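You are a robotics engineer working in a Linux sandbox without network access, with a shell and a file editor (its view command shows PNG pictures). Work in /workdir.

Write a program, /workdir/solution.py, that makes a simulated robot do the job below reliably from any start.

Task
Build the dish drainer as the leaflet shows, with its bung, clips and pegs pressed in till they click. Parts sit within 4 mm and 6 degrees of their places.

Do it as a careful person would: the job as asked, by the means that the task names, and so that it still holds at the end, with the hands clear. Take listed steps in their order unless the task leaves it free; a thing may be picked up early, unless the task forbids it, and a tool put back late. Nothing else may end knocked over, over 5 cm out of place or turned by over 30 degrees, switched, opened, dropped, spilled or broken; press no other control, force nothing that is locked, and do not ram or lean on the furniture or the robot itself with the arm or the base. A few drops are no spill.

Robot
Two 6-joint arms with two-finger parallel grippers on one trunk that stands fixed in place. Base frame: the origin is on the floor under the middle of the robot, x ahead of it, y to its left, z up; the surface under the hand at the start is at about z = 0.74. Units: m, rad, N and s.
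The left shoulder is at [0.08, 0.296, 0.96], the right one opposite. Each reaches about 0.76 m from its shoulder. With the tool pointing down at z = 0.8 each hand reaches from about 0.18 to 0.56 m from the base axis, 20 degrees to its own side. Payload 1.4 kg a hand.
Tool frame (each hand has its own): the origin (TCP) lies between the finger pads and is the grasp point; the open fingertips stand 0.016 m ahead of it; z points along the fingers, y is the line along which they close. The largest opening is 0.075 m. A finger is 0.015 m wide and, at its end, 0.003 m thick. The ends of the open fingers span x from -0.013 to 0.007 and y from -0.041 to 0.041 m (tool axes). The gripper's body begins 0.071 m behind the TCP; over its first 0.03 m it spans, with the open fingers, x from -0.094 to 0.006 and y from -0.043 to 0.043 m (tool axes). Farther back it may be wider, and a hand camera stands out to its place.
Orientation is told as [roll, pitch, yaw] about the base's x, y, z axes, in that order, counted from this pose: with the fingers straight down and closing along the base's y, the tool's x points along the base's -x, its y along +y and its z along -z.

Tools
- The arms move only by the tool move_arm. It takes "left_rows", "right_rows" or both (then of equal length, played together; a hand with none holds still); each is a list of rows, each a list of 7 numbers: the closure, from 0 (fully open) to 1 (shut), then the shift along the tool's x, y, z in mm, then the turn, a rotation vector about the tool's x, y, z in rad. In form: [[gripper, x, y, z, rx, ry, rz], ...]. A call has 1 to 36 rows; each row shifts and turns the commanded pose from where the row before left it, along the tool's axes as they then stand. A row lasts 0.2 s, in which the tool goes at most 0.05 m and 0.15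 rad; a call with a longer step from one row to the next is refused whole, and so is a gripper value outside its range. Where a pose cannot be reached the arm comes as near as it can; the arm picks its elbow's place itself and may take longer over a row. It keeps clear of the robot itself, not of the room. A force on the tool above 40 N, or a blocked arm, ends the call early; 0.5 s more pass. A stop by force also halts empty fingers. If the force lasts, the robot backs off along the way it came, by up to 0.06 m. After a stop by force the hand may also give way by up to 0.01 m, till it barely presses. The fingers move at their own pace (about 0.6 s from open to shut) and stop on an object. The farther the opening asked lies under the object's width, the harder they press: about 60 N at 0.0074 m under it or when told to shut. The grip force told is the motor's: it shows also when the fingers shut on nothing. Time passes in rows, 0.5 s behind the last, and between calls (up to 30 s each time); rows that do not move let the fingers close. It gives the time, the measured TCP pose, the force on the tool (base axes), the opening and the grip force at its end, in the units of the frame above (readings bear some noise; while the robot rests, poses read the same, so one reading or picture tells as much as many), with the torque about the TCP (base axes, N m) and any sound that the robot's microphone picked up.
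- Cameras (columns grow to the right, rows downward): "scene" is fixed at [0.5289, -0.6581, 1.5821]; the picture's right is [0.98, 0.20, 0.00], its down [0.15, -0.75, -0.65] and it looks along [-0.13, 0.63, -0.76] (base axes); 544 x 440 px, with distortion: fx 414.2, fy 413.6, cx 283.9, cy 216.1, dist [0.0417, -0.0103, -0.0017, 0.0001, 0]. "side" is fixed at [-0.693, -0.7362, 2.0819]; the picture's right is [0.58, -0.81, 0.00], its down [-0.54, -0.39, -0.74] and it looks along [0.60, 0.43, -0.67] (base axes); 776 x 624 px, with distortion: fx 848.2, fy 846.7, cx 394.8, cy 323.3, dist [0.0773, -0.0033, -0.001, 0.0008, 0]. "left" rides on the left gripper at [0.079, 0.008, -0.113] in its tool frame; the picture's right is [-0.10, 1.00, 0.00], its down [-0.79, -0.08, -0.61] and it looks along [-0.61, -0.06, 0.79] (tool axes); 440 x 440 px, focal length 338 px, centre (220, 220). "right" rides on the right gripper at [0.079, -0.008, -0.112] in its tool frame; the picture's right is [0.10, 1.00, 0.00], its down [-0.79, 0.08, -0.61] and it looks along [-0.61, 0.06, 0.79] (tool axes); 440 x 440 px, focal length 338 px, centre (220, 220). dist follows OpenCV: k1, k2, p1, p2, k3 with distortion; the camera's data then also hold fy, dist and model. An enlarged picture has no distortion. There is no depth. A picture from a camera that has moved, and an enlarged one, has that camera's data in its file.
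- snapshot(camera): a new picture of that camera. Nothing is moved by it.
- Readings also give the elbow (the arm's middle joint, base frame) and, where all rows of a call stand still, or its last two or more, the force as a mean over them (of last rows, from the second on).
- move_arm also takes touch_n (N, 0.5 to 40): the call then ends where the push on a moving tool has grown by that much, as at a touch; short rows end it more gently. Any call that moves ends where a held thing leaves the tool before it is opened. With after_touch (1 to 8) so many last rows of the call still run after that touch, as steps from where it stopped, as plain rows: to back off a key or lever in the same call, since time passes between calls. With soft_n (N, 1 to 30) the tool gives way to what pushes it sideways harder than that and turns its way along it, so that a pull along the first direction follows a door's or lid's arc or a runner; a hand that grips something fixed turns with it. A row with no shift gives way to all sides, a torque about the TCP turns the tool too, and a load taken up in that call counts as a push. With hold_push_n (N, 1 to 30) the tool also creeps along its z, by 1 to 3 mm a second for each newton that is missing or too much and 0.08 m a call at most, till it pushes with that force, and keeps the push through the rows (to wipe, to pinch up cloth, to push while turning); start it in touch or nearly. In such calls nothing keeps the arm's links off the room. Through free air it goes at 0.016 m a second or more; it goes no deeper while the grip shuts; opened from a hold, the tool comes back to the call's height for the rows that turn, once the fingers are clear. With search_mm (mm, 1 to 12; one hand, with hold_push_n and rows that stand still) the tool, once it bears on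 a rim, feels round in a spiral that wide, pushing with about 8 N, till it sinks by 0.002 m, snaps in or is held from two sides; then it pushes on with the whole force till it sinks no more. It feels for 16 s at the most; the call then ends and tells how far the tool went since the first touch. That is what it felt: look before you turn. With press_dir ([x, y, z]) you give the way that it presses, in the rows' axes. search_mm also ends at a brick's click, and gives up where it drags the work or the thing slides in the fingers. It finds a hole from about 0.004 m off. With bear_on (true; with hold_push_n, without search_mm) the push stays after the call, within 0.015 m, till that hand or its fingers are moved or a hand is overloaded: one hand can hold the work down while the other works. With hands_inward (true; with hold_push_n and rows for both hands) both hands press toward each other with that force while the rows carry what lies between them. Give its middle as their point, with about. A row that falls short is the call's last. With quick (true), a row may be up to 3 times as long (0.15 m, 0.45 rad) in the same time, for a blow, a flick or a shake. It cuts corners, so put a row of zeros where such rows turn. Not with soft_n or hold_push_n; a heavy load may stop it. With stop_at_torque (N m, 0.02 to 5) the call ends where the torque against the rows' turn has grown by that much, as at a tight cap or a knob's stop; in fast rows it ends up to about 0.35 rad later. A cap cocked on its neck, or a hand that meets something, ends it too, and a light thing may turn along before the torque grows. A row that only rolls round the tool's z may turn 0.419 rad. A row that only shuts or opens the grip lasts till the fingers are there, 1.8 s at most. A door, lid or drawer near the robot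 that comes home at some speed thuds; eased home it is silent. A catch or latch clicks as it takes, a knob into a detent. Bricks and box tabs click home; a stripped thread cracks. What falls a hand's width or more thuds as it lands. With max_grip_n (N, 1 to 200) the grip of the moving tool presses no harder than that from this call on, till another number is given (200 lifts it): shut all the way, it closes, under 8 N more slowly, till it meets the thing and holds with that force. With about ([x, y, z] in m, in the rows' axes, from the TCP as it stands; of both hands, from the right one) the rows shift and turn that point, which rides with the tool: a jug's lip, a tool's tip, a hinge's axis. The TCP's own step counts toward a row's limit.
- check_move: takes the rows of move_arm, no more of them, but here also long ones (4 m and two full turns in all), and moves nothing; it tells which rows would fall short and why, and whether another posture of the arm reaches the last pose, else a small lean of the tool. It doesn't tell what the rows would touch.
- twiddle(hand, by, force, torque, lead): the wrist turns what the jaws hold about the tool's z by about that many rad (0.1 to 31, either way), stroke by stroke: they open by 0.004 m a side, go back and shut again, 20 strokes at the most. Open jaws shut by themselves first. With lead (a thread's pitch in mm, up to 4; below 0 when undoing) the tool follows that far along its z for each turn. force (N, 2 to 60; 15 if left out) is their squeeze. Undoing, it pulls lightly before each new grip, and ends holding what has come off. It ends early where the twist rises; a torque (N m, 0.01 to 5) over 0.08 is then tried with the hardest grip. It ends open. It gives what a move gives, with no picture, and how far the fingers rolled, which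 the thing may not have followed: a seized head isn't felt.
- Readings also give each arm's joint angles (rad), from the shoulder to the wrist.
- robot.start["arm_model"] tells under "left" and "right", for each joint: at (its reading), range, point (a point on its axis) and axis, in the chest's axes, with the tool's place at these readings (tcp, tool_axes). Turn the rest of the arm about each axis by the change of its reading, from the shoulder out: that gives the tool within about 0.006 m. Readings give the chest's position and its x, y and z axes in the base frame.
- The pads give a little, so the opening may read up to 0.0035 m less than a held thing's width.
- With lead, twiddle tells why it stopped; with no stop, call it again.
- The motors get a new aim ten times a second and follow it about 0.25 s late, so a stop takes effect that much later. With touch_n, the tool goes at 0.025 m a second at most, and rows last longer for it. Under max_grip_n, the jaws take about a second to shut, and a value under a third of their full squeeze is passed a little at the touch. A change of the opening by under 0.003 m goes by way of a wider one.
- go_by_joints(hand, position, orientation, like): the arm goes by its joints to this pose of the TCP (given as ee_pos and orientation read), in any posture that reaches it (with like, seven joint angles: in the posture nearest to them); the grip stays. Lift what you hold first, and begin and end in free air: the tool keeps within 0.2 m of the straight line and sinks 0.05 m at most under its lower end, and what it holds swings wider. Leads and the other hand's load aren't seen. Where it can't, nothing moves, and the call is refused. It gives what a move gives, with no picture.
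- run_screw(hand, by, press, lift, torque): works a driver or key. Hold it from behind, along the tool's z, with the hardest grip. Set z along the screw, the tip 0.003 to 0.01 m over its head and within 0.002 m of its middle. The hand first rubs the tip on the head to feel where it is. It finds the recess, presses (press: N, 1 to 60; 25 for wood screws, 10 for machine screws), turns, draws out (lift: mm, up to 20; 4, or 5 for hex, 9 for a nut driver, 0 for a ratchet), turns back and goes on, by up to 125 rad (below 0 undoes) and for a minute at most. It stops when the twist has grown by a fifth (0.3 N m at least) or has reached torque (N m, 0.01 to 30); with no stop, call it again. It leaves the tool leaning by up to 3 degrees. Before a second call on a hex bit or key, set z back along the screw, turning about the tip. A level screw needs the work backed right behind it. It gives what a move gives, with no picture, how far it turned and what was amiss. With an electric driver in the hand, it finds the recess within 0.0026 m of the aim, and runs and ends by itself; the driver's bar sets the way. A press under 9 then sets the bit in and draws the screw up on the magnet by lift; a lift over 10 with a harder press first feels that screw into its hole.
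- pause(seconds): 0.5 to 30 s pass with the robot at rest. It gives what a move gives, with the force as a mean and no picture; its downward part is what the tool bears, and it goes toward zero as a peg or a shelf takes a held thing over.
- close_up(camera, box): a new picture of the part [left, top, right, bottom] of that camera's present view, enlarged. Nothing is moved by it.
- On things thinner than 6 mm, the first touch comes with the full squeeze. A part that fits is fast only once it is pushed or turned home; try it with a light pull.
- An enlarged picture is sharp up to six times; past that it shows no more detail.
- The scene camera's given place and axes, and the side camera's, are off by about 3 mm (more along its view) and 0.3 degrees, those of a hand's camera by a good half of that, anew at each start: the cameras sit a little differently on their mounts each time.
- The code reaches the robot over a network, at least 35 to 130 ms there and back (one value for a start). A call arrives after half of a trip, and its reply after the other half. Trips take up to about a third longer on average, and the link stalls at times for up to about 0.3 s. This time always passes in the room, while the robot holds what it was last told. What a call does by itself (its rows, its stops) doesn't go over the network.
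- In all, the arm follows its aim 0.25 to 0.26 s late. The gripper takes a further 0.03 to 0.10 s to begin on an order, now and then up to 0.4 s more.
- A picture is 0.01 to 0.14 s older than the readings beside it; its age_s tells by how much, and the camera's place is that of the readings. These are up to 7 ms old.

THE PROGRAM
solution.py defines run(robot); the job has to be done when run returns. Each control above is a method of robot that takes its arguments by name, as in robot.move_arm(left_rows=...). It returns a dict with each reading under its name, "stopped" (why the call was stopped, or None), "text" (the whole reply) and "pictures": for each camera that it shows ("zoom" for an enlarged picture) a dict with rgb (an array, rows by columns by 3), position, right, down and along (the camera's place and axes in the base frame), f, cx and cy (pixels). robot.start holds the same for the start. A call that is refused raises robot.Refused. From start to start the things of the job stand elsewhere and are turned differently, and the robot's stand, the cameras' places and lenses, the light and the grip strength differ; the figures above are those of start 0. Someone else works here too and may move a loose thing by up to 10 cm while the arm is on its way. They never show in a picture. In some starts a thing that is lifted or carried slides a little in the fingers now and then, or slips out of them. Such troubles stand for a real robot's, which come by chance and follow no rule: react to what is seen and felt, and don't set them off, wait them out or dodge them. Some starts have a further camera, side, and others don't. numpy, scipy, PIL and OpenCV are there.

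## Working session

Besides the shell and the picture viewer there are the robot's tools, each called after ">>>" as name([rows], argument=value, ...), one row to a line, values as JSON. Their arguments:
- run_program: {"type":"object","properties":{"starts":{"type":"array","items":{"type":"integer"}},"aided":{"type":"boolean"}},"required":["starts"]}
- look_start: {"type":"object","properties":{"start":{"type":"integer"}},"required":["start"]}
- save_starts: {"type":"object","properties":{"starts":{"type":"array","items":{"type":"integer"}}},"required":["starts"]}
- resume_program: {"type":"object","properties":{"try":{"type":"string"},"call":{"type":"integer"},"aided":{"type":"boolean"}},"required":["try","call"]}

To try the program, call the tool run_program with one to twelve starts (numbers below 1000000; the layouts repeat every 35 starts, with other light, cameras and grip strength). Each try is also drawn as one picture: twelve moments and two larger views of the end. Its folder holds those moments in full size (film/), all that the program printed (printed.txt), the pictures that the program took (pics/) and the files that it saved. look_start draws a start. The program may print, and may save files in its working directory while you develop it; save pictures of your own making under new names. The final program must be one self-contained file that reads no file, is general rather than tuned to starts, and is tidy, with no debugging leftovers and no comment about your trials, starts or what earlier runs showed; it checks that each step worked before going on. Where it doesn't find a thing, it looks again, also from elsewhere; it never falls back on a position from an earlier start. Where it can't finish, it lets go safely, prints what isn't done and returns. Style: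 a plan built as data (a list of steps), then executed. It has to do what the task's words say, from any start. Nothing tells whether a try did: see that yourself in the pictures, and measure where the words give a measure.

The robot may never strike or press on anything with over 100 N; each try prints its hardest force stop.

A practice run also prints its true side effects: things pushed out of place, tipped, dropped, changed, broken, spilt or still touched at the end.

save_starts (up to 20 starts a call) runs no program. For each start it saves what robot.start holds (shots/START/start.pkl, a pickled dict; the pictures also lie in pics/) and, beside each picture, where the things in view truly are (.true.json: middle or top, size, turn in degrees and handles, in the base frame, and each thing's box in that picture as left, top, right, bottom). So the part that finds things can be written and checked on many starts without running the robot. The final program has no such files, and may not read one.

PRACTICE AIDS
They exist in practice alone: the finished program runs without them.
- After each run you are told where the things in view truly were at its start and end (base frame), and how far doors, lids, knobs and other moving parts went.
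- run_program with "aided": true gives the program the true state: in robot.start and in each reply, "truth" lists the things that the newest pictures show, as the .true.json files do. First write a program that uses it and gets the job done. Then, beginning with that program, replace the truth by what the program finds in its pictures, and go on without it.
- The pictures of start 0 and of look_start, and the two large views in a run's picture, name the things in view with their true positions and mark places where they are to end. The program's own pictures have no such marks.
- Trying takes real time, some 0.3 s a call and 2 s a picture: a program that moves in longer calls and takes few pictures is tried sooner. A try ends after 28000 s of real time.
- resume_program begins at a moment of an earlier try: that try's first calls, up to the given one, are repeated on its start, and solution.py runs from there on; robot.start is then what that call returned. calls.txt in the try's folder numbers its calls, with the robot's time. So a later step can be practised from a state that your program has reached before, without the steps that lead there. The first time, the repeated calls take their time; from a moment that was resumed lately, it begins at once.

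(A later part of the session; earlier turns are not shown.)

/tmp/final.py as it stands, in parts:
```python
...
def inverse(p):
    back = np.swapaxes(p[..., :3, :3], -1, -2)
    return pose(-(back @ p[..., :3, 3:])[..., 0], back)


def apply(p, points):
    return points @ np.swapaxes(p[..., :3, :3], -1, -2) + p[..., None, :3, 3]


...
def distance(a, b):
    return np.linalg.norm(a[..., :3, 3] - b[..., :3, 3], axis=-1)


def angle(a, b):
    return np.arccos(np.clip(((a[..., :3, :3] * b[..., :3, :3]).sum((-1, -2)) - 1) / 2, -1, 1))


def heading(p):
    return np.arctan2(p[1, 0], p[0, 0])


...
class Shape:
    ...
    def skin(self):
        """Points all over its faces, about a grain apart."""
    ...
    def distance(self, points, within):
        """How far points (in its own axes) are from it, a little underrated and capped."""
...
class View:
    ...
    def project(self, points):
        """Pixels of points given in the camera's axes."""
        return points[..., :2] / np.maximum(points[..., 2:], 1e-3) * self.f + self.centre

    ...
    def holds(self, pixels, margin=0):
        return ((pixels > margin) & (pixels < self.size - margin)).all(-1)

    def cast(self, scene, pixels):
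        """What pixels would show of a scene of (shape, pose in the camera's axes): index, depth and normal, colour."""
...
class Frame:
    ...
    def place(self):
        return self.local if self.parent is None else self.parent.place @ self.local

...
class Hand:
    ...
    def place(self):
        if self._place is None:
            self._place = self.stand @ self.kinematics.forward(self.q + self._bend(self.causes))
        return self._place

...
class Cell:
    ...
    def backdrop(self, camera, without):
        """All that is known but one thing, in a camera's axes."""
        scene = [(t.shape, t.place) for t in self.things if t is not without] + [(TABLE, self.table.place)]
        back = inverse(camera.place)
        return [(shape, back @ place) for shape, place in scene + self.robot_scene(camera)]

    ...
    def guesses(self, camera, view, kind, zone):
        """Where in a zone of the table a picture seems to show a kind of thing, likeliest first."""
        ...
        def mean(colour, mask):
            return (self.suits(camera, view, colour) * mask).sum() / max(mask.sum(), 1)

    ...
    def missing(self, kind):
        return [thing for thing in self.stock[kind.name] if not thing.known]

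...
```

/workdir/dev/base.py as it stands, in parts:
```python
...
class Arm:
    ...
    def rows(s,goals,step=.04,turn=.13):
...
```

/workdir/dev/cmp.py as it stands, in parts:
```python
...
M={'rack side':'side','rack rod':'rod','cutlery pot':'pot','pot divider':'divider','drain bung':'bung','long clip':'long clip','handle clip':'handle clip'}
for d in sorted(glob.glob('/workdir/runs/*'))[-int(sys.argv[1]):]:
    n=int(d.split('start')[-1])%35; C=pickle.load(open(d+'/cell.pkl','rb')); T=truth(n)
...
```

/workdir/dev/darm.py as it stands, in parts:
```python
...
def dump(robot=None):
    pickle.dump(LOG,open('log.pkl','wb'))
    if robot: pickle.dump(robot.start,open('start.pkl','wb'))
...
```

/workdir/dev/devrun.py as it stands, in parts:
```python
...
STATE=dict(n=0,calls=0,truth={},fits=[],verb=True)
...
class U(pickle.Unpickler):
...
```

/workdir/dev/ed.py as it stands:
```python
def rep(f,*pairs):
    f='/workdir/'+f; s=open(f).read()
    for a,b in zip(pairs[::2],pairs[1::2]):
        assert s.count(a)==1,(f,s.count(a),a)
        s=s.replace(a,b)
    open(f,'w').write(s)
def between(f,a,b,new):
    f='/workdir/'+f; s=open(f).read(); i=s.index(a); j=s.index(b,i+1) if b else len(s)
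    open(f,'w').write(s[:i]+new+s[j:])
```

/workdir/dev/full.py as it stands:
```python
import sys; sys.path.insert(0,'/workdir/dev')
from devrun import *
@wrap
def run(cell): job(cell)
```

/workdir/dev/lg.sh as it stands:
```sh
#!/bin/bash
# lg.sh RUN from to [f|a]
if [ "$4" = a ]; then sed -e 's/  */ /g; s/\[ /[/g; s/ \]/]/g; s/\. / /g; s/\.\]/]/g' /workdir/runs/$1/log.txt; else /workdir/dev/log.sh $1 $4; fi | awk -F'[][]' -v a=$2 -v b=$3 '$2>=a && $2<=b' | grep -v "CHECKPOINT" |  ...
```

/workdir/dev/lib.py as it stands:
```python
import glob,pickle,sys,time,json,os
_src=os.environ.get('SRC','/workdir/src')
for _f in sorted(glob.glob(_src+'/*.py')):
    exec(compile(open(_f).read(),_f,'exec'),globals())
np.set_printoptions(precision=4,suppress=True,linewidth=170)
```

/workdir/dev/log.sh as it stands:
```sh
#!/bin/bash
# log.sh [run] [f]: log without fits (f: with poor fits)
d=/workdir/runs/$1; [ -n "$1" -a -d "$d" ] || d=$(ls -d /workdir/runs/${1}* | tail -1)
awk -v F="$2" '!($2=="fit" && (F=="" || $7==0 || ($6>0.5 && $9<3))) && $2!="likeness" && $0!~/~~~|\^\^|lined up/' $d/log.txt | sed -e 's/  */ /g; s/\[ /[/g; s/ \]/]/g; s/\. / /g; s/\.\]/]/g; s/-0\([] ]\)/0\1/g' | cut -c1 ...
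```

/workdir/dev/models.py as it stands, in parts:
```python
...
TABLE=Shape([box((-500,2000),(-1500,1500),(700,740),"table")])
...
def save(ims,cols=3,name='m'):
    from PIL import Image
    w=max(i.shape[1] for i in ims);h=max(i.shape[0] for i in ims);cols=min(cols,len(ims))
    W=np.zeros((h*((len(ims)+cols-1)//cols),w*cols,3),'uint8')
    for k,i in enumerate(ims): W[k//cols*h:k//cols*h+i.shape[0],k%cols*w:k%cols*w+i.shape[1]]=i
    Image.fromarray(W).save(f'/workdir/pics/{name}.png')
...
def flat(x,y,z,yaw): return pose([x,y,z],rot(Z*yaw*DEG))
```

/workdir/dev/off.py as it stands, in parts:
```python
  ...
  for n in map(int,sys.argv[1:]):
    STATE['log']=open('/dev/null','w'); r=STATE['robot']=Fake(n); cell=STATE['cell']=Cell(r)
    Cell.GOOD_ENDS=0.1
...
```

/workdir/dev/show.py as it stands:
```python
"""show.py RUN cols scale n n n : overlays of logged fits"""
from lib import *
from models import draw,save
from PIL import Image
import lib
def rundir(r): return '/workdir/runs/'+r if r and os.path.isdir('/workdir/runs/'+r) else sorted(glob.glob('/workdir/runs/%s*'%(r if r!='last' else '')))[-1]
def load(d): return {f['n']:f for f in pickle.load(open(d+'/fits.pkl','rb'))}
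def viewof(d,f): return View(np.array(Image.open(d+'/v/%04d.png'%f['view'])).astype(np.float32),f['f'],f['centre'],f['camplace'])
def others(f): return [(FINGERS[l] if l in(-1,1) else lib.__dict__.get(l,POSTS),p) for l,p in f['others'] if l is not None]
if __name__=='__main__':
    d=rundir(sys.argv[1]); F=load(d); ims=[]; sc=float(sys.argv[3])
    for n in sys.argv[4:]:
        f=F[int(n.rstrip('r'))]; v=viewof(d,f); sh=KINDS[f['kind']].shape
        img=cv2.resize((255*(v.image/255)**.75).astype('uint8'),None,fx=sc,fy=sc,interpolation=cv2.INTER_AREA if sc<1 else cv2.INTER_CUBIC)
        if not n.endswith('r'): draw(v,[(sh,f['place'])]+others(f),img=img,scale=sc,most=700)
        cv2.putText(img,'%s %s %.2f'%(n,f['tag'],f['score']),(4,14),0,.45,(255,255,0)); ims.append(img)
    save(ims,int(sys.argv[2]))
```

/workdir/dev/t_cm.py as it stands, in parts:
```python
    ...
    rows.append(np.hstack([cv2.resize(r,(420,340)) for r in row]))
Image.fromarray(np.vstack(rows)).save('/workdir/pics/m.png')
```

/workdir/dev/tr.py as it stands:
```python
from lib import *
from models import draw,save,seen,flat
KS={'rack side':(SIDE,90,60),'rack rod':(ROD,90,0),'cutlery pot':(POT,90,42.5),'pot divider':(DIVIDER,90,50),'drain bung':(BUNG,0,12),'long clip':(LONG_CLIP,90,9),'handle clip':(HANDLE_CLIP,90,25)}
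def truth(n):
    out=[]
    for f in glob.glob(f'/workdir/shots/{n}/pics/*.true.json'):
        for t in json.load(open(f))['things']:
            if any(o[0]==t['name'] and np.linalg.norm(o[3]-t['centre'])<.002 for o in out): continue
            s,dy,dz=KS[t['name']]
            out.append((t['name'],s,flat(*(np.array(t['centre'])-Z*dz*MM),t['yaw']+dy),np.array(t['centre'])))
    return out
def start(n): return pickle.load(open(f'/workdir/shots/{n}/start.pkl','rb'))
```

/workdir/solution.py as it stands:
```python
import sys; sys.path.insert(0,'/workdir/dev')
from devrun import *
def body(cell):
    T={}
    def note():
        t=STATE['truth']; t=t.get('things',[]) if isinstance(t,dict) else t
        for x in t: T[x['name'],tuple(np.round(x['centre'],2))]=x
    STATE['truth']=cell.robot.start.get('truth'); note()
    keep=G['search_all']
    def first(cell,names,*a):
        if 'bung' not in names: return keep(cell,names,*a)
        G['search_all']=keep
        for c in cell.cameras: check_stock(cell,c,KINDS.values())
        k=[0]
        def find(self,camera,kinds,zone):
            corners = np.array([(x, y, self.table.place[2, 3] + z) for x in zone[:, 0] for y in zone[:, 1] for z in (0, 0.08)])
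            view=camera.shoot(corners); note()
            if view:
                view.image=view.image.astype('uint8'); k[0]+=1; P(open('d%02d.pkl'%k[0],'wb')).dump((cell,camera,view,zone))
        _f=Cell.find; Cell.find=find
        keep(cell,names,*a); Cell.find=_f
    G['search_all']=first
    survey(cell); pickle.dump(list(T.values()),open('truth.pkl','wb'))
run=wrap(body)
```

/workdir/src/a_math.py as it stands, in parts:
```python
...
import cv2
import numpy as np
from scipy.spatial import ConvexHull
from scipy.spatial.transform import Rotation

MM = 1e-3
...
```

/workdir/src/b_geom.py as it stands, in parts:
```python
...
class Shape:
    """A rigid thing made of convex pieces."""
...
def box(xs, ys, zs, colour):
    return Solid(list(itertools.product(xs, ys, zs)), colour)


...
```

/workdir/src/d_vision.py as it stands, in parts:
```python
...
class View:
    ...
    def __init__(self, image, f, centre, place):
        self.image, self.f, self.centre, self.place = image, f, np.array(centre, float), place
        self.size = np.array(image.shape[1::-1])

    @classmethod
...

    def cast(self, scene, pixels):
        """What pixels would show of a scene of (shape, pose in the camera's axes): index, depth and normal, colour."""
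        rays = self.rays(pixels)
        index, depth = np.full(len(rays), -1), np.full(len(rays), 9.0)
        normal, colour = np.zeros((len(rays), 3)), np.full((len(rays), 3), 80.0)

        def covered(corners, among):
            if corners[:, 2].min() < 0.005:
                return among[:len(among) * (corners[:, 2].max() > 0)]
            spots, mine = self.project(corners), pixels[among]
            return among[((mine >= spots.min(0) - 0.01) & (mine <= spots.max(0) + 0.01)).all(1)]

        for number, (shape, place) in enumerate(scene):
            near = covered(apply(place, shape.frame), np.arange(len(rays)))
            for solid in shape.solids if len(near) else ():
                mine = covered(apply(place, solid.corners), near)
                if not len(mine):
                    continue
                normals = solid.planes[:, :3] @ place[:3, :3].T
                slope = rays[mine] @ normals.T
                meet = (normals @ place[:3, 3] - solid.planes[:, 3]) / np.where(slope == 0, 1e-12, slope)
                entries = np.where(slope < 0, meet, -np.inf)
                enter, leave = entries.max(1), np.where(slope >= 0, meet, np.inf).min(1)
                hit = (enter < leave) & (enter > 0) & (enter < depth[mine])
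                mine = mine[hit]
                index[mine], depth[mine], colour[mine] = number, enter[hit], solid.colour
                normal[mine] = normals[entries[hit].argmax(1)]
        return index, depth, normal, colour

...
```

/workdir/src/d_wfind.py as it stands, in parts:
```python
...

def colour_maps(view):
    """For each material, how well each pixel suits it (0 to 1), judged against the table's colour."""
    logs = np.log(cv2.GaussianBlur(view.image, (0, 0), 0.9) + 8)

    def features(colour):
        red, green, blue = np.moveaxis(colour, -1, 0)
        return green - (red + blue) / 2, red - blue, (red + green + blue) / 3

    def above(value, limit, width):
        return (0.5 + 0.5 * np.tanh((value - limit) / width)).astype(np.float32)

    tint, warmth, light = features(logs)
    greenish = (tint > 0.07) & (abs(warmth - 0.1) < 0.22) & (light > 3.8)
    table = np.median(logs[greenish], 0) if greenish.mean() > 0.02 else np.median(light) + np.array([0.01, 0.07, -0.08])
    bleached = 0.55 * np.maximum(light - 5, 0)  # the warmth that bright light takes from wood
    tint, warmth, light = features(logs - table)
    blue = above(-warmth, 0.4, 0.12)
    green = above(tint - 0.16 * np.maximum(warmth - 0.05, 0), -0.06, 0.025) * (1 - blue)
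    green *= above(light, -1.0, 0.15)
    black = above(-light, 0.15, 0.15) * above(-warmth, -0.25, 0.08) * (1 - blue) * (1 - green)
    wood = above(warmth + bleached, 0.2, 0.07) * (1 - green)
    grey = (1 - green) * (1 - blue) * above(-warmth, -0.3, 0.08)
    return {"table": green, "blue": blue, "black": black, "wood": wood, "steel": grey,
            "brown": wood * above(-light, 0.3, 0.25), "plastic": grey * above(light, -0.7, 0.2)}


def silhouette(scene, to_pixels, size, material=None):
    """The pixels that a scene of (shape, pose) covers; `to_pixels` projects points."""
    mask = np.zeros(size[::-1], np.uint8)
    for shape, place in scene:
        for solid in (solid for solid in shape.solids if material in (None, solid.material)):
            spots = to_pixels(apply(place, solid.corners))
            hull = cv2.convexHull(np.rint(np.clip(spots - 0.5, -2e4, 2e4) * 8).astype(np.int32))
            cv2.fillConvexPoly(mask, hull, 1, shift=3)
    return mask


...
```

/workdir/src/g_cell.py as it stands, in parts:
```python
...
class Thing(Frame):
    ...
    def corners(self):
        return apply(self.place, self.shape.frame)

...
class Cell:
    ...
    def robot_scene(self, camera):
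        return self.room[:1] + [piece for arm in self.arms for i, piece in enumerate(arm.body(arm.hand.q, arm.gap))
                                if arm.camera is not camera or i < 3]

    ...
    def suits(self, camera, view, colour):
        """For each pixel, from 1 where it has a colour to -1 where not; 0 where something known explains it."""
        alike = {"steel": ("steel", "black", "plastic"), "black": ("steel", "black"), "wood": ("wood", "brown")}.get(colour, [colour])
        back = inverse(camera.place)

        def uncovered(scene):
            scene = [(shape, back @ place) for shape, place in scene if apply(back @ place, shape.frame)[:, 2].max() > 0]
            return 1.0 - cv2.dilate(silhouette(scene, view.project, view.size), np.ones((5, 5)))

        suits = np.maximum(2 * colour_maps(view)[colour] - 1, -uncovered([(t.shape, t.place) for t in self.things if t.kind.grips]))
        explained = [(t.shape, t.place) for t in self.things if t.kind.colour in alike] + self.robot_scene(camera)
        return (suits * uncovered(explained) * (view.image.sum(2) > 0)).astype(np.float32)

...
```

```bash
cd /workdir/dev && cp full.py ../solution.py && cat > t_rec.py <<'E'
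"""t_rec.py [kinds] : recall of guesses on the collected views"""
from devrun import *
from tr import KS
from models import flat
from multiprocessing import Pool
M={'rack side':'side','rack rod':'rod','cutlery pot':'pot','pot divider':'divider','drain bung':'bung','long clip':'long clip','handle clip':'handle clip'}
def truths_(d): 
    out=[]
    for t in pickle.load(open(d+'/truth.pkl','rb')):
        if t['name'] in M: s,dy,dz=KS[t['name']]; out.append((M[t['name']],flat(*(np.array(t['centre'])-Z*dz*MM),t['yaw']+dy)))
    return out
def load(f):
    cell,camera,view,zone=U(open(f,'rb')).load(); view.image=view.image.astype(np.float32); STATE['cell']=cell; view.place=camera.place
    return cell,camera,view,zone
def seen(cell,camera,view,zone,T,k,p):
    sh=KINDS[k].shape; back=inverse(camera.place); pts=apply(back@p,sh.skin[::7]); px=view.project(pts)
    oth=cell.backdrop(camera,None)[:]; oth=[o for o in oth if o[0] is not TABLE]+[(KINDS[a].shape,back@b) for a,b in T if b is not p and a in('pot','handle clip')]
    dep=view.cast(oth,px)[1]
    return (view.holds(px,3)&(dep>pts[:,2]-.004)&(pts[:,2]>0)).mean()*((p[:2,3]>zone[0])&(p[:2,3]<zone[1])).all()
def one(f):
    STATE['log']=open('/dev/null','w'); T=truths_(os.path.dirname(f)); cell,camera,view,zone=load(f); rows=[]
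    for k in KK:
        kind=KINDS[k]; mine=[p for a,p in T if a==k and not any(t.known and distance(t.place,p)<.015 for t in cell.stock[k])]
        if not cell.missing(kind): continue
        t0=time.time(); gs=cell.guesses(camera,view,kind,zone); dt=time.time()-t0
        hit=lambda g,p: distance(g,p)<(.03 if k=='rod' else .016) and angle(g@kind.twins,p).min()<14*DEG
        for p in mine:
            v=seen(cell,camera,view,zone,T,k,p); r=[i for i,(s,g) in enumerate(gs) if hit(g,p)]
            if v>.6: rows.append((f[-22:],camera.name,k,v,r[0] if r else 99,gs[r[0]][0] if r else 0,p[:2,3].round(2)))
        rows.append((f[-22:],camera.name,k,-1,sum(not any(hit(g,p) for p in mine) for s,g in gs[:len(cell.missing(kind))+3]),dt,0))
    return rows
if __name__=='__main__':
    KK=[k.replace('_',' ') for k in sys.argv[1].split(',')]; fs=sorted(glob.glob('/workdir/runs/037_*/d??.pkl'))[::int(sys.argv[2]) if len(sys.argv)>2 else 1]
    R=sum(Pool(2).map(one,fs,4),[]); pickle.dump(R,open('/tmp/rec.pkl','wb'))
    for k in KK:
        for cam in (('scene',),('side',),('left','right')):
            r=[x for x in R if x[2]==k and x[1] in cam and x[3]>0]; e=[x for x in R if x[2]==k and x[1] in cam and x[3]<0]
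            print('%-12s %-6s n %3d recall %.2f med %.2f false/view %.2f t %.2f'%(k,cam[0],len(r),np.mean([x[4]<5 for x in r]),np.median([x[5] for x in r]),np.mean([x[4] for x in e]),np.mean([x[5] for x in e])))
E
ls ../runs/037_*/d??.pkl | wc -l; grep -h "sweep" ../runs/037_start14/log.txt | tr '\n' ' '; export OMP_NUM_THREADS=1; time python t_rec.py long_clip,handle_clip,bung,pot,rod
```

```text
204
[64] sweep gain 47.6 of 183.4 [67] sweep gain 26.8 of 147.7 [71] sweep gain 20.5 of 127.6 [74] sweep gain 18.6 of 112.3 [77] sweep gain 15.6 of 98.3 [81] sweep gain 12.3 of 86.6 [85] sweep gain 7.6 of 77.5 [89] sweep gain 10.9 of 71.7 [92] sweep gain 4.7 of 63.5 [96] sweep gain 4.9 of 60.0 long clip    scene  n  33 recall 0.67 med 0.59 false/view 1.60 t 0.28
long clip    side   n  28 recall 0.68 med 0.53 false/view 1.39 t 0.31
long clip    left   n  55 recall 0.84 med 0.61 false/view 1.16 t 0.24
handle clip  scene  n  36 recall 0.69 med 0.50 false/view 2.04 t 0.11
handle clip  side   n  29 recall 0.76 med 0.52 false/view 1.56 t 0.12
handle clip  left   n  60 recall 0.92 med 0.56 false/view 1.35 t 0.09
bung         scene  n  26 recall 1.00 med 0.81 false/view 0.00 t 0.02
bung         side   n  13 recall 1.00 med 0.64 false/view 0.03 t 0.04
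bung         left   n  30 recall 0.97 med 0.80 false/view 0.01 t 0.02
pot          scene  n  15 recall 0.87 med 0.62 false/view 1.94 t 0.22
pot          side   n  12 recall 0.58 med 0.37 false/view 1.64 t 0.29
pot          left   n  26 recall 0.77 med 0.53 false/view 0.88 t 0.09
rod          scene  n  33 recall 0.73 med 0.51 false/view 2.53 t 1.85
rod          side   n  21 recall 0.71 med 0.58 false/view 2.42 t 1.97
rod          left   n  31 recall 0.58 med 0.41 false/view 1.26 t 0.96
real	3m7.089s
user	6m5.982s
sys	0m3.015s
```

```bash
cd /workdir/dev && cp -r ../src /tmp/src_v036 && python - <<'E'
from ed import *
between('src/d_wfind.py','def colour_maps(view):','def silhouette(','''def ground(view, logs, bare):
    """The table's colour round each pixel, glare and shade included: a median over the pixels that should show it."""
    cells = np.maximum(view.size * (view.place[2, 3] - TABLE_Z) / max(-view.place[2, 2], 0.5) / view.f / (7 * MM), 9).astype(int)
    small, share = (cv2.resize(image, tuple(cells), interpolation=cv2.INTER_AREA) for image in (logs, bare))
    small[share < 0.8] = np.inf
    windows = sliding_window_view(np.pad(small, ((5, 5), (5, 5), (0, 0)), constant_values=np.inf), (11, 11), (0, 1))
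    ranked = np.sort(windows.reshape(*small.shape, -1), -1)
    middle = np.take_along_axis(ranked, np.isfinite(ranked).sum(-1, keepdims=True) // 2, -1)[..., 0]
    return cv2.resize(np.where(np.isfinite(middle), middle, np.median(logs)), tuple(view.size))


def colour_maps(view, bare=None):
    """For each material, how well each pixel suits it (0 to 1), judged against the table's colour."""
    logs = np.log(cv2.GaussianBlur(view.image, (0, 0), 0.9) + 8)

    def features(colour):
        red, green, blue = np.moveaxis(colour, -1, 0)
        return green - (red + blue) / 2, red - blue, (red + green + blue) / 3

    def above(value, limit, width):
        return (0.5 + 0.5 * np.tanh((value - limit) / width)).astype(np.float32)

    tint, warmth, light = features(logs)
    greenish = (tint > 0.07) & (abs(warmth - 0.1) < 0.22) & (light > 3.8)
    table = np.median(logs[greenish], 0) if greenish.mean() > 0.02 else np.median(light) + np.array([0.01, 0.07, -0.08])
    bleached = 0.55 * np.maximum(light - 5, 0)  # the warmth that bright light takes from wood
    tint, warmth, light = features(logs - table)
    blue = above(-warmth, 0.4, 0.12)
    green = above(tint - 0.16 * np.maximum(warmth - 0.05, 0), -0.06, 0.025) * (1 - blue)
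    green *= above(light, -1.0, 0.15)
    black = above(-light, 0.15, 0.15) * above(-warmth, -0.25, 0.08) * (1 - blue) * (1 - green)
    wood = above(warmth + bleached, 0.2, 0.07) * (1 - green)
    grey = (1 - green) * (1 - blue) * above(-warmth, -0.3, 0.08)
    maps = {"table": green, "blue": blue, "black": black, "wood": wood, "steel": grey,
            "brown": wood * above(-light, 0.3, 0.25), "plastic": grey * above(light, -0.7, 0.2)}
    if bare is not None:  # shadows are greener than the table round them, and thin things less green
        neutral = (1 - blue) * above(-warmth, -0.3, 0.08)
        tint, warmth, light = features(logs - ground(view, logs, bare))
        thin = above(-tint + PA[0] * np.maximum(-light, 0) + PA[1] * np.maximum(light, 0), PA[2], PA[3]) * neutral
        for name, here in (("steel", thin), ("black", thin * above(-light, PA[4], 0.15))):
            maps[name] = np.where(bare > 0, here, maps[name])
    return maps


PA = eval(os.environ.get('PA','[0.1,0.0,0.05,0.02,0.0]'))


''')
rep('src/a_math.py','import numpy as np\n','import numpy as np\nfrom numpy.lib.stride_tricks import sliding_window_view\n')
rep('src/g_cell.py','''        suits = np.maximum(2 * colour_maps(view)[colour] - 1, -uncovered''','''        top = Shape([box(*self.extent.T / MM, (-1, 0), "table")], 1000)
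        bare = uncovered([(t.shape, t.place) for t in self.things] + self.robot_scene(camera)) * (1 - uncovered([(top, self.table.place)]))
        suits = np.maximum(2 * colour_maps(view, bare.astype(np.float32))[colour] - 1, -uncovered''')
E
sed -n 1,104p ../src/b_geom.py
```

```text
# ---------------------------------------------------------------- shapes

COLOURS = {
    "table": (105, 128, 98), "plastic": (190, 180, 168), "hole": (75, 70, 65), "brown": (112, 88, 68),
    "wood": (165, 120, 75), "black": (42, 39, 38), "steel": (125, 120, 114), "blue": (25, 75, 135),
    "robot": (38, 35, 33), "paper": (200, 192, 182),
}


def boxed(points, low, high):
    """The indices of the points that lie in a box."""
    x, y, z = points.T
    return np.flatnonzero((x > low[0]) & (x < high[0]) & (y > low[1]) & (y < high[1]) & (z > low[2]) & (z < high[2]))


class Solid:
    """A convex piece, from its corners in mm."""

    def __init__(self, corners, colour):
        self.corners = np.array(corners, float) * MM
        self.material, self.colour = colour, np.array(COLOURS[colour], float)
        hull = ConvexHull(self.corners)
        self.triangles = hull.simplices
        self.planes = hull.equations[np.unique(hull.equations.round(5) + 0.0, axis=0, return_index=True)[1]]
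        self.low, self.high = self.corners.min(0), self.corners.max(0)
        normals = hull.equations[:, :3]
        self.edges = [(np.delete(hull.simplices[i], k), normals[i], normals[j])
                      for i, row in enumerate(hull.neighbors) for k, j in enumerate(row)
                      if i < j and normals[i] @ normals[j] < 0.9999]


class Shape:
    """A rigid thing made of convex pieces."""

    def __init__(self, solids, grain=3):
        self.solids, self.grain = solids, grain * MM
        self.corners = np.vstack([s.corners for s in solids])
        firsts = np.cumsum([0] + [len(s.corners) for s in solids])
        self.ends = np.array([e[0] + first for s, first in zip(solids, firsts) for e in s.edges])
        self.faces = np.array([e[1:] for s in solids for e in s.edges])
        self.sharp = (self.faces[:, 0] * self.faces[:, 1]).sum(1) < 0.8
        self.low, self.high = self.corners.min(0), self.corners.max(0)
        self.middle = (self.low + self.high) / 2
        self.frame = np.array(list(itertools.product(*zip(self.low, self.high))))

    @cached_property
    def skin(self):
        """Points all over its faces, about a grain apart."""
        step = self.grain
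        points = []
        for a, b, c in np.vstack([s.corners[s.triangles] for s in self.solids]):
            a, b, c = np.roll([a, b, c], -np.linalg.norm([b - c, c - a, a - b], axis=1).argmin(), 0)
            down, over = (np.linspace(0, 1, int(np.linalg.norm(v) / step * 1.5) + 2) for v in (b - a, c - b))
            points.append((a + down[:, None, None] * (b - a + over[:, None] * (c - b))).reshape(-1, 3))
        points = np.vstack([self.corners] + points)
        cells = np.floor((points - self.low) / step).astype(int) @ [1, 1 << 12, 1 << 24]
        return points[np.unique(cells, return_index=True)[1]]

    def distance(self, points, within):
        """How far points (in its own axes) are from it, a little underrated and capped."""
        out = np.full(len(points), within)
        near = boxed(points, self.low - within, self.high + within)
        for s in self.solids if len(near) else ():
            inside = near[boxed(points[near], s.low - within, s.high + within)]
            gaps = (s.planes[:, :3] @ points[inside].T + s.planes[:, 3:]).max(0)
            out[inside] = np.minimum(out[inside], gaps)
        return out


def box(xs, ys, zs, colour):
    return Solid(list(itertools.product(xs, ys, zs)), colour)


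def about(middle, size):
    return middle - size / 2, middle + size / 2


def turned(profile, colour, centre=(0, 0, 0), axis=Z, sides=24):
    """A convex body of revolution from (place along the axis, diameter) pairs."""
    u = unit(np.cross(axis, X if abs(axis[0]) < 0.9 else Y))
    angles = np.arange(sides)[:, None] * 2 * np.pi / sides
    ring = np.cos(angles) * u + np.sin(angles) * np.cross(axis, u)
    return Solid(np.vstack([centre + axis * h + (ring * d / 2 if d else 0) for h, d in profile]), colour)


def bar(a, b, radius, colour):
    """A blunt rod round the stretch from a to b."""
    length = np.linalg.norm(b - a)
    profile = [(-radius, radius), (-radius / 2, 2 * radius), (length + radius / 2, 2 * radius), (length + radius, radius)]
    return turned(profile, colour, a, unit(b - a), sides=8)


def walls(middle, inner, thick, zs, colour):
    """Four walls round a rectangular opening."""
    (x0, x1), (y0, y1) = about(middle[0], inner[0]), about(middle[1], inner[1])
    return [box((x0 - thick, x1 + thick), ys, zs, colour) for ys in ((y0 - thick, y0), (y1, y1 + thick))] + \
           [box(xs, (y0, y1), zs, colour) for xs in ((x0 - thick, x0), (x1, x1 + thick))]


def socket(x, y, zs, outer, inner, colour):
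    return [turned([(zs[0], outer), (zs[1], outer)], colour, (x, y, 0)),
            turned([(zs[0], 0), (zs[1] + 0.02, inner)], "hole", (x, y, 0))]
```

```bash
cd /workdir/dev && python - <<'E'
from ed import *
rep('src/g_cell.py','''        top = Shape([box(*self.extent.T / MM, (-1, 0), "table")], 1000)
        bare = uncovered([(t.shape, t.place) for t in self.things] + self.robot_scene(camera)) * (1 - uncovered([(top, self.table.place)]))
        suits = np.maximum(2 * colour_maps(view, bare.astype(np.float32))[colour] - 1, -uncovered''','''        if not view.colours:
            bare = uncovered([(t.shape, t.place) for t in self.things] + self.robot_scene(camera)) * view.shows(self.extent, TABLE_Z)
            view.colours = colour_maps(view, bare.astype(np.float32))
        suits = np.maximum(2 * view.colours[colour] - 1, -uncovered''')
rep('src/d_vision.py','''        self.size = np.array(image.shape[1::-1])
''','''        self.size, self.colours = np.array(image.shape[1::-1]), None
''','''    def cast(self''','''    def shows(self, zone, height):
        """Which pixels look at a level rectangle, given by two corners."""
        rays = self.rays(np.indices(self.size).T.reshape(-1, 2)) @ self.place[:3, :3].T
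        spots = self.place[:2, 3] + rays[:, :2] * (self.place[2, 3] - height) / np.maximum(-rays[:, 2:], 1e-3)
        return ((spots > zone[0]) & (spots < zone[1])).all(1).reshape(self.size[::-1])

    def cast(self''')
rep('dev/t_rec.py','view.place=camera.place\n','view.place=camera.place; view.colours=None\n')
E
export OMP_NUM_THREADS=1; time python t_rec.py long_clip,handle_clip; PA=[0.2,0,0.06,0.02,0.05] python t_rec.py long_clip,handle_clip
```

```text
long clip    scene  n  33 recall 1.00 med 0.75 false/view 2.25 t 0.45
long clip    side   n  28 recall 0.71 med 0.64 false/view 1.75 t 0.47
long clip    left   n  55 recall 0.89 med 0.76 false/view 1.37 t 0.31
handle clip  scene  n  36 recall 1.00 med 0.68 false/view 2.60 t 0.14
handle clip  side   n  29 recall 0.76 med 0.62 false/view 1.69 t 0.11
handle clip  left   n  60 recall 0.83 med 0.57 false/view 1.43 t 0.09
long clip    scene  n  33 recall 1.00 med 0.72 false/view 2.88 t 0.59
long clip    side   n  28 recall 0.71 med 0.59 false/view 2.33 t 0.64
long clip    left   n  55 recall 0.91 med 0.77 false/view 1.57 t 0.38
handle clip  scene  n  36 recall 1.00 med 0.73 false/view 2.92 t 0.18
handle clip  side   n  29 recall 0.83 med 0.64 false/view 2.19 t 0.16
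handle clip  left   n  60 recall 0.92 med 0.65 false/view 1.68 t 0.11
real	0m51.994s
user	1m39.059s
sys	0m1.775s
```

```bash
cd /workdir/dev && cat > t_miss.py <<'E'
from t_rec import *
R=[x for x in pickle.load(open('/tmp/rec.pkl','rb')) if x[3]>0 and x[4]>4 and (len(sys.argv)<3 or x[2]==sys.argv[2])]; ims=[]
for x in R[::max(1,len(R)//int(sys.argv[1]))][:int(sys.argv[1])]:
    f=glob.glob('/workdir/runs/*'+x[0][-19:])[0]; cell,camera,view,zone=load(f); su=cell.suits(camera,view,KINDS[x[2]].colour)
    p=apply(inverse(view.place),np.r_[x[6],.755][None]); c=view.project(p)[0]; r=int((.14 if x[2]=='rod' else .09)*view.f/p[0,2])
    a,b=[cv2.resize(cv2.getRectSubPix(i,(2*r,2*r),tuple(c)),(170,170)) for i in ((255*(view.image/255)**.75).astype('uint8'),np.repeat((su*127+128).astype('uint8')[...,None],3,2))]
    a=np.hstack([a,b]); cv2.putText(a,'%s %s %s r%d %.2f'%(x[0][-10:-4],x[1],x[2][:4],x[4],x[5]),(2,12),0,.42,(255,255,0)); ims.append(a)
ims+=[ims[0]*0]*(-len(ims)%4)
Image.fromarray(np.vstack([np.hstack(ims[i:i+4]) for i in range(0,len(ims),4)])).save('/workdir/pics/m.png')
E
PA=[0.2,0,0.06,0.02,0.05] python t_miss.py 20
```

```text
(no output)
```

View /workdir/pics/m.png

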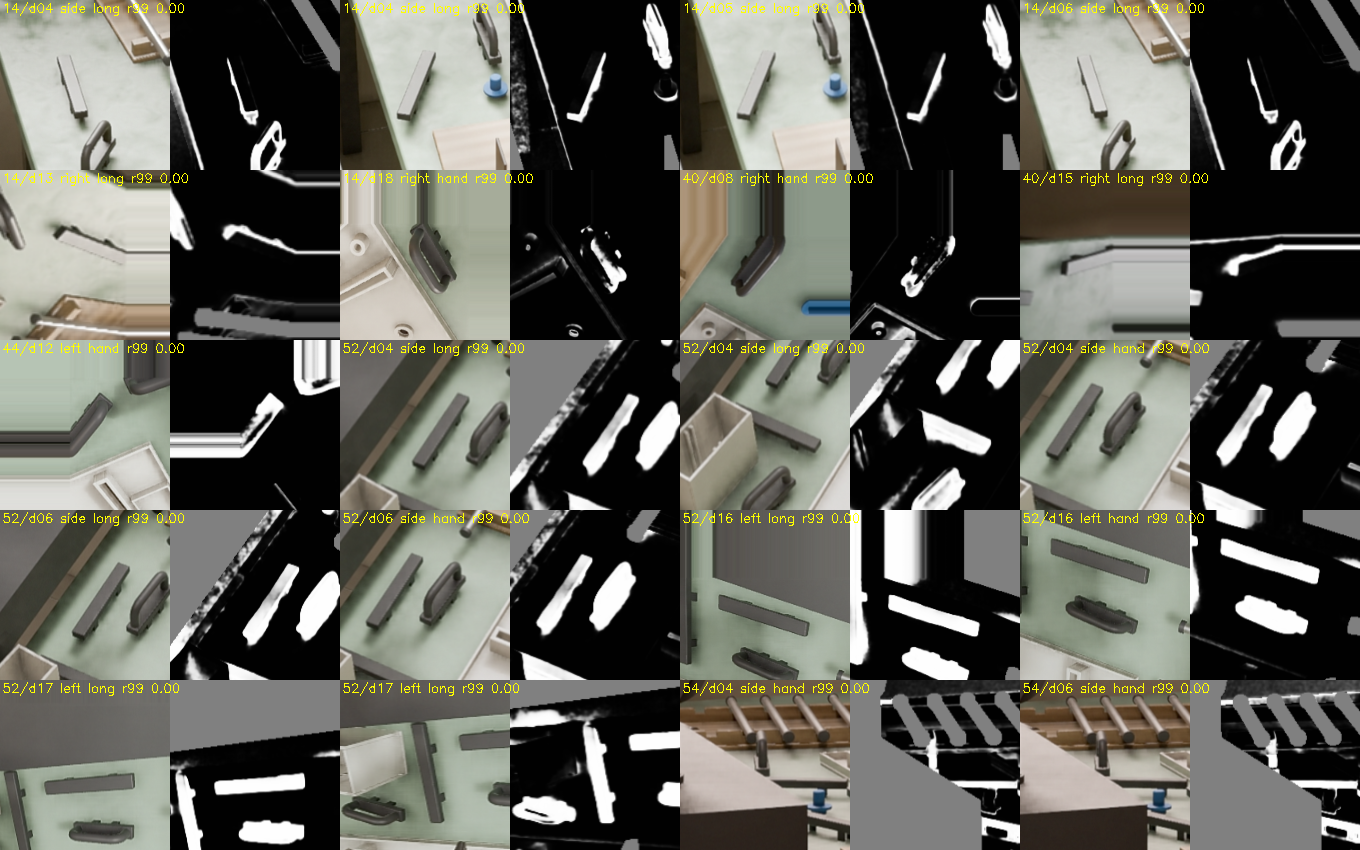

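```bash
cd /workdir/dev && python - <<'E'
from t_rec import *
for d in sorted(glob.glob('/workdir/runs/037_*')):
    cell,camera,view,zone=load(d+'/d01.pkl'); T=truths_(d)
    print(d[-2:],cell.extent.ravel().round(3),'tray',cell.tray.place[:2,3].round(3),'min x %.3f'%min(p[0,3] for a,p in T),zone.ravel().round(2))
for d in sorted(glob.glob('/workdir/runs/000_off*')):
    cell=U(open(d+'/ck0000.pkl','rb')).load()[0]; print(cell.extent.ravel().round(2),cell.tray.place[:2,3].round(2),end='; ')
E
```

```text
14 [ 0.225 -0.625  0.945  0.6  ] tray [ 0.502 -0.01 ] min x 0.280 [ 0.19 -0.27  0.71  0.25]
25 [ 0.145 -0.52   0.845  0.68 ] tray [0.409 0.088] min x 0.176 [ 0.11 -0.17  0.62  0.35]
40 [ 0.24  -0.575  0.945  0.635] tray [0.511 0.035] min x 0.257 [ 0.2  -0.22  0.72  0.3 ]
42 [ 0.235 -0.47   0.95   0.74 ] tray [0.51  0.136] min x 0.263 [ 0.2  -0.12  0.72  0.4 ]
44 [ 0.19  -0.52   0.89   0.685] tray [0.46  0.086] min x 0.242 [ 0.15 -0.17  0.67  0.35]
46 [ 0.24  -0.47   0.95   0.745] tray [0.51  0.135] min x 0.292 [ 0.2  -0.12  0.72  0.4 ]
52 [ 0.105 -0.665  0.84   0.53 ] tray [ 0.425 -0.067] min x 0.181 [ 0.07 -0.33  0.64  0.19]
54 [ 0.225 -0.52   0.955  0.695] tray [0.51  0.086] min x 0.303 [ 0.19 -0.17  0.72  0.35]
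57 [ 0.295 -0.57   1.     0.63 ] tray [0.561 0.035] min x 0.337 [ 0.26 -0.22  0.77  0.3 ]
61 [ 0.195 -0.515  0.895  0.695] tray [0.46  0.086] min x 0.211 [ 0.16 -0.17  0.67  0.35]
64 [ 0.245 -0.47   0.945  0.73 ] tray [0.509 0.133] min x 0.256 [ 0.21 -0.13  0.72  0.39]
66 [ 0.24 -0.48  0.94  0.73] tray [0.511 0.136] min x 0.265 [ 0.2  -0.12  0.72  0.4 ]
[ 0.18 -0.57  0.9   0.63] [0.45 0.03]; [ 0.13 -0.52  0.84  0.68] [0.4  0.08]; [ 0.2  -0.52  0.9   0.68] [0.45 0.08]; [ 0.29 -0.57  1.    0.63] [0.55 0.04]; [ 0.15 -0.47  0.85  0.74] [0.41 0.13]; [ 0.22 -0.57  0.94  0.64] [0.5  0.03]; [ 0.14 -0.57  0.84  0.64] [0.4  0.04]; [ 0.24 -0.47  0.94  0.75] [0.5  0.13]; [ 0.28 -0.62  0.99  0.59] [ 0.54 -0.01]; [ 0.19 -0.52  0.89  0.7 ] [0.45 0.09]; [ 0.24 -0.62  0.94  0.58] [ 0.5  -0.02]; [ 0.24 -0.47  0.94  0.74] [0.5  0.14]; [ 0.15 -0.62  0.85  0.59] [ 0.4  -0.01]; [ 0.19 -0.62  0.89  0.59] [ 0.45 -0.02]; [ 0.23 -0.62  0.94  0.6 ] [ 0.5  -0.02]; [ 0.24 -0.62  0.94  0.58] [ 0.5  -0.02]; [ 0.29 -0.62  1.01  0.6 ] [ 0.56 -0.02]; [ 0.14 -0.68  0.85  0.53] [ 0.41 -0.06]; [ 0.24 -0.47  0.94  0.73] [0.5  0.14]; [ 0.24 -0.52  0.94  0.7 ] [0.5  0.08]; [ 0.23 -0.52  0.94  0.7 ] [0.49 0.09]; [ 0.24 -0.52  0.94  0.68] [0.49 0.09]; [ 0.29 -0.58  1.    0.64] [0.55 0.03]; [ 0.29 -0.56  1.01  0.64] [0.55 0.03]; 
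```

```bash
cd /workdir/dev && PA=[0.2,0,0.06,0.02,0.05] python - <<'E'
from t_rec import *
d='/workdir/runs/037_start52'; T=truths_(d)
for a,p in T:
    if 'clip' in a: print(a,p[:3,3],heading(p)/DEG)
for n in (4,16):
    cell,camera,view,zone=load(d+'/d%02d.pkl'%n); print(camera.name,zone.ravel(),cell.tray.place[:3,3],cell.table.place[:3,3])
    for s,g in cell.guesses(camera,view,KINDS['long clip'],zone)[:5]: print(round(s,2),g[:3,3],heading(g)/DEG)
E
```

```text
long clip [0.193 0.052 0.74 ] 91.0
handle clip [0.243 0.065 0.74 ] 86.0
long clip [ 0.226 -0.047  0.74 ] -1.0
handle clip [ 0.264 -0.13   0.74 ] 76.99999999999999
side [ 0.065  -0.3268  0.6354  0.1932] [ 0.4254 -0.0668  0.7407] [0.     0.     0.7401]
0.64 [0.212  0.0482 0.7401] 88.0
0.53 [ 0.254  -0.0493  0.7401] 0.0
0.52 [0.2555 0.0707 0.7401] 96.0
0.42 [0.149  0.2117 0.7401] 88.0
0.38 [ 0.281  -0.1408  0.7401] 88.0
left [ 0.15 -0.09  0.61  0.49] [ 0.4254 -0.0666  0.7407] [0.     0.     0.7401]
0.78 [0.2115 0.0495 0.7401] 88.0
0.66 [ 0.2415 -0.0465  0.7401] 0.0
0.51 [0.267  0.048  0.7401] 96.0
0.44 [0.2115 0.084  0.7401] 88.0
0.32 [0.264  0.084  0.7401] 96.0
```

```bash
cd /workdir && dev/lg.sh 037_start52 0 50 a | grep -v "rod\|peg\|side[01]\|divider\|likeness" | cut -c1-120 | head -34; grep -a "beam" runs/037_*/log.txt runs/035_*/log.txt | sed 's/  */ /g' | cut -d/ -f2- | sed 's/log.txt.*beam0//' | cut -c1-90; cd dev; python show.py 037_start52 2 1.3 1 1r
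```

```text
[3] fit 1 scene beam0 0.45 487 sur 3.0 e0.52 [-27.9 -0.9 1.6] [-0 0.6 0.5]
[3] fit 2 scene beam0 0.33 500 sur 0.4 e0.56 [-2.8 1.2 -0.5] [0 0.1 -0.1]
[5] fit 3 scene tray0 0.74 500 sur 2.2 e0.77 [-1.8 -2.3 5.2] [0 -0.5 -0.5]
[6] fit 4 scene leaflet0 0.68 500 sur 3.5 e0.29 [-3.5 4.2 -1.4] [-0.8 -1 -5.2]
[7] fit 5 scene holder0 0.22 500 sur 2.0 e0.15 [4.4 1 -0.9] [0.3 -0.5 1.5]
[8] fit 6 scene holder0 0.66 500 sur 1.1 e0.53 [-1.2 -0.4 -2.1] [0.2 0.2 -2.6]
[10] fit 7 side cradle0 0.55 500 sur 3.8 e0.58 [-0.5 3.6 -2.3] [-0.1 0.1 0]
[11] fit 8 scene tray0 0.75 500 sur 0.6 e0.77 [-0.2 -0.1 0.4] [-0 -0 -0]
[12] fit 9 scene holder0 0.67 500 sur 0.8 e0.51 [0 0.1 -0.6] [0 0.1 -0]
[13] fit 17 scene cradle0 0.47 292 sur 3.4 e0.57 [21.1 -3 -0.9] [-0.2 -0.2 -0.6]
[13] fit 18 scene cradle0 0.47 292 sur 3.0 e0.56 [21.1 -3 -0.9] [-0.2 -0.1 -0.6]
[14] fit 26 side tray0 0.79 500 sur 2.5 e0.78 [-2.5 -0.2 0.6] [-0 0 -0.2]
[15] fit 27 side cradle0 0.56 500 sur 0.9 e0.57 [0.1 -0.1 0.1] [-0 -0.1 -0]
[17] fit 31 left tray0 0.79 500 sur 1.1 e0.78 [-18.1 -0.3 -5.2] [0.2 0.7 -1]
[21] fit 32 left tray0 0.80 500 sur 1.4 e0.75 [-0.6 -2 -1.7] [-0.1 -0.2 -0.3]
[23] fit 33 left tray0 0.77 500 sur 1.8 e0.68 [0.5 -2.3 1.1] [0.2 -0.3 0.1]
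[25] fit 34 left cradle0 0.64 497 sur 1.9 e0.52 [-2.1 3.3 -1.6] [0.5 -0.1 0]
[29] fit 35 left tray0 0.77 500 sur 1.5 e0.68 [0.5 -2.5 1.5] [-0.4 -0.3 -0]
[32] fit 36 right tray0 0.71 500 sur 4.3 e0.67 [-16 -5.7 -1.6] [-0.6 0.7 -2.9]
[36] fit 37 right tray0 0.76 500 sur 1.6 e0.67 [-1.4 3 4.1] [0.5 -0.2 0.2]
[38] fit 38 right tray0 0.79 500 sur 1.3 e0.77 [-1 -2.6 -2.6] [-0.6 0.2 0]
[40] fit 39 right holder0 0.71 500 sur 2.7 e0.27 [0.6 -2.7 -3.8] [0.3 0.4 0.3]
[44] fit 40 right tray0 0.75 500 sur 1.0 e0.66 [-0.7 1.8 0.4] [0.1 -0 0.2]
[46] fit 41 scene cradle0 0.54 207 sur 1.4 e0.50 [-0.2 0.2 -0.3] [-0 0.1 0]
[47] fit 44 side cradle0 0.58 500 sur 0.8 e0.55 [0.1 -0.1 0.1] [-0 -0 -0]
[48] fit 47 scene cradle0 0.55 210 sur 0.9 e0.51 [-0.1 0.2 -0.2] [-0 0 0]
037_start14/ 0.43 500 sur 4.8 e0.02 [ 19.2 3.8 -17.7] [-0.2 -0. -0.2]
037_start14/ 0.50 500 sur 5.2 e0.02 [ 19.1 5.7 -21.9] [-0.3 0.2 -0.2]
037_start25/ 0.29 500 sur 3.6 e0.53 [ 23.2 -4.3 -13.9] [-0.4 -0.4 -0.6]
037_start25/ 0.30 500 sur 3.0 e0.45 [ 9.9 -7.8 -3. ] [-0.3 0. 0.7]
037_start40/ 0.60 457 sur 1.1 e0.33 [-4. -4.4 4.4] [-0.2 0.1 0.2]
037_start42/ 0.75 500 sur 1.0 e0.86 [-3.4 -5.9 2.4] [-0.1 0. 0.1]
037_start44/ 0.63 500 sur 1.0 e0.51 [ 4.2 -7.3 -4.7] [-0.2 -0.1 -0. ]
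037_start46/ 0.72 500 sur 1.2 e0.94 [-1.7 5.4 1.6] [ 0.1 0. -0. ]
037_start52/ 0.45 487 sur 3.0 e0.52 [-27.9 -0.9 1.6] [-0. 0.6 0.5]
037_start52/ 0.33 500 sur 0.4 e0.56 [-2.8 1.2 -0.5] [ 0. 0.1 -0.1]
037_start54/ 0.71 500 sur 1.4 e0.90 [ 2.4 -11.9 -6.8] [-0.4 -0.2 0.1]
037_start57/ 0.65 500 sur 0.8 e0.61 [ 5.4 4.4 -3.7] [ 0.1 -0.2 -0.1]
037_start61/ 0.72 500 sur 1.1 e0.93 [ 3.3 8.7 -0.4] [ 0.2 -0.1 0. ]
037_start64/ 0.36 500 sur 0.5 e0.23 [ 2. -1.4 -2.2] [-0.1 0. -0.1]
037_start64/ 0.36 500 sur 1.0 e0.24 [-0.2 -1.7 -1.7] [-0.1 0.2 -0.1]
037_start66/ 0.74 500 sur 1.6 e0.52 [-3.2 -9. 3.7] [-0.2 0.1 -0.1]
035_start14/ 0.42 500 sur 4.1 e0.03 [ 17.2 3. -15. ] [-0.2 0. -0.3]
035_start14/ 0.49 500 sur 5.2 e0.02 [ 19.1 5.7 -21.9] [-0.3 0.2 -0.2]
035_start22/ 0.82 500 sur 0.8 e0.95 [6.3 1.3 0.2] [ 0.1 -0.2 -0. ]
035_start24/ 0.66 500 sur 1.1 e0.88 [-5.7 -9.4 -2.9] [-0.2 0. 0.3]
035_start25/ 0.29 500 sur 3.6 e0.53 [ 23.3 -4.5 -14.1] [-0.5 -0.4 -0.6]
035_start25/ 0.33 500 sur 3.6 e0.52 [ 22.2 -6.8 -16.7] [-0.6 -0.3 -0.1]
035_start26/ 0.67 500 sur 0.4 e0.54 [1.4 3.7 1.7] [ 0.1 -0. -0. ]
035_start27/ 0.66 500 sur 1.5 e0.43 [-6.9 -1.9 7.3] [0.1 0.1 0.1]
035_start28/ 0.70 500 sur 1.2 e0.70 [-5.8 10. 3.6] [ 0.2 0.2 -0.1]
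035_start29/ 0.75 500 sur 0.9 e0.94 [0.6 1.5 4.6] [ 0.1 -0. -0. ]
035_start3/ 0.76 500 sur 1.9 e0.87 [-9.8 0.2 3.9] [-0.1 0.4 -0.1]
035_start30/ 0.44 500 sur 1.9 e0.22 [-16.7 -9.2 -0.5] [-0.2 0.3 -0.4]
035_start30/ 0.44 500 sur 1.7 e0.23 [-15.9 -8.7 -0.3] [-0.1 0.2 -0.4]
035_start31/ 0.62 500 sur 1.3 e0.19 [ 8.6 -3.5 -3. ] [-0.2 -0.2 -0.2]
035_start32/ 0.70 500 sur 0.9 e0.96 [ 2.2 0.9 -0.7] [-0.1 -0.1 -0.1]
```

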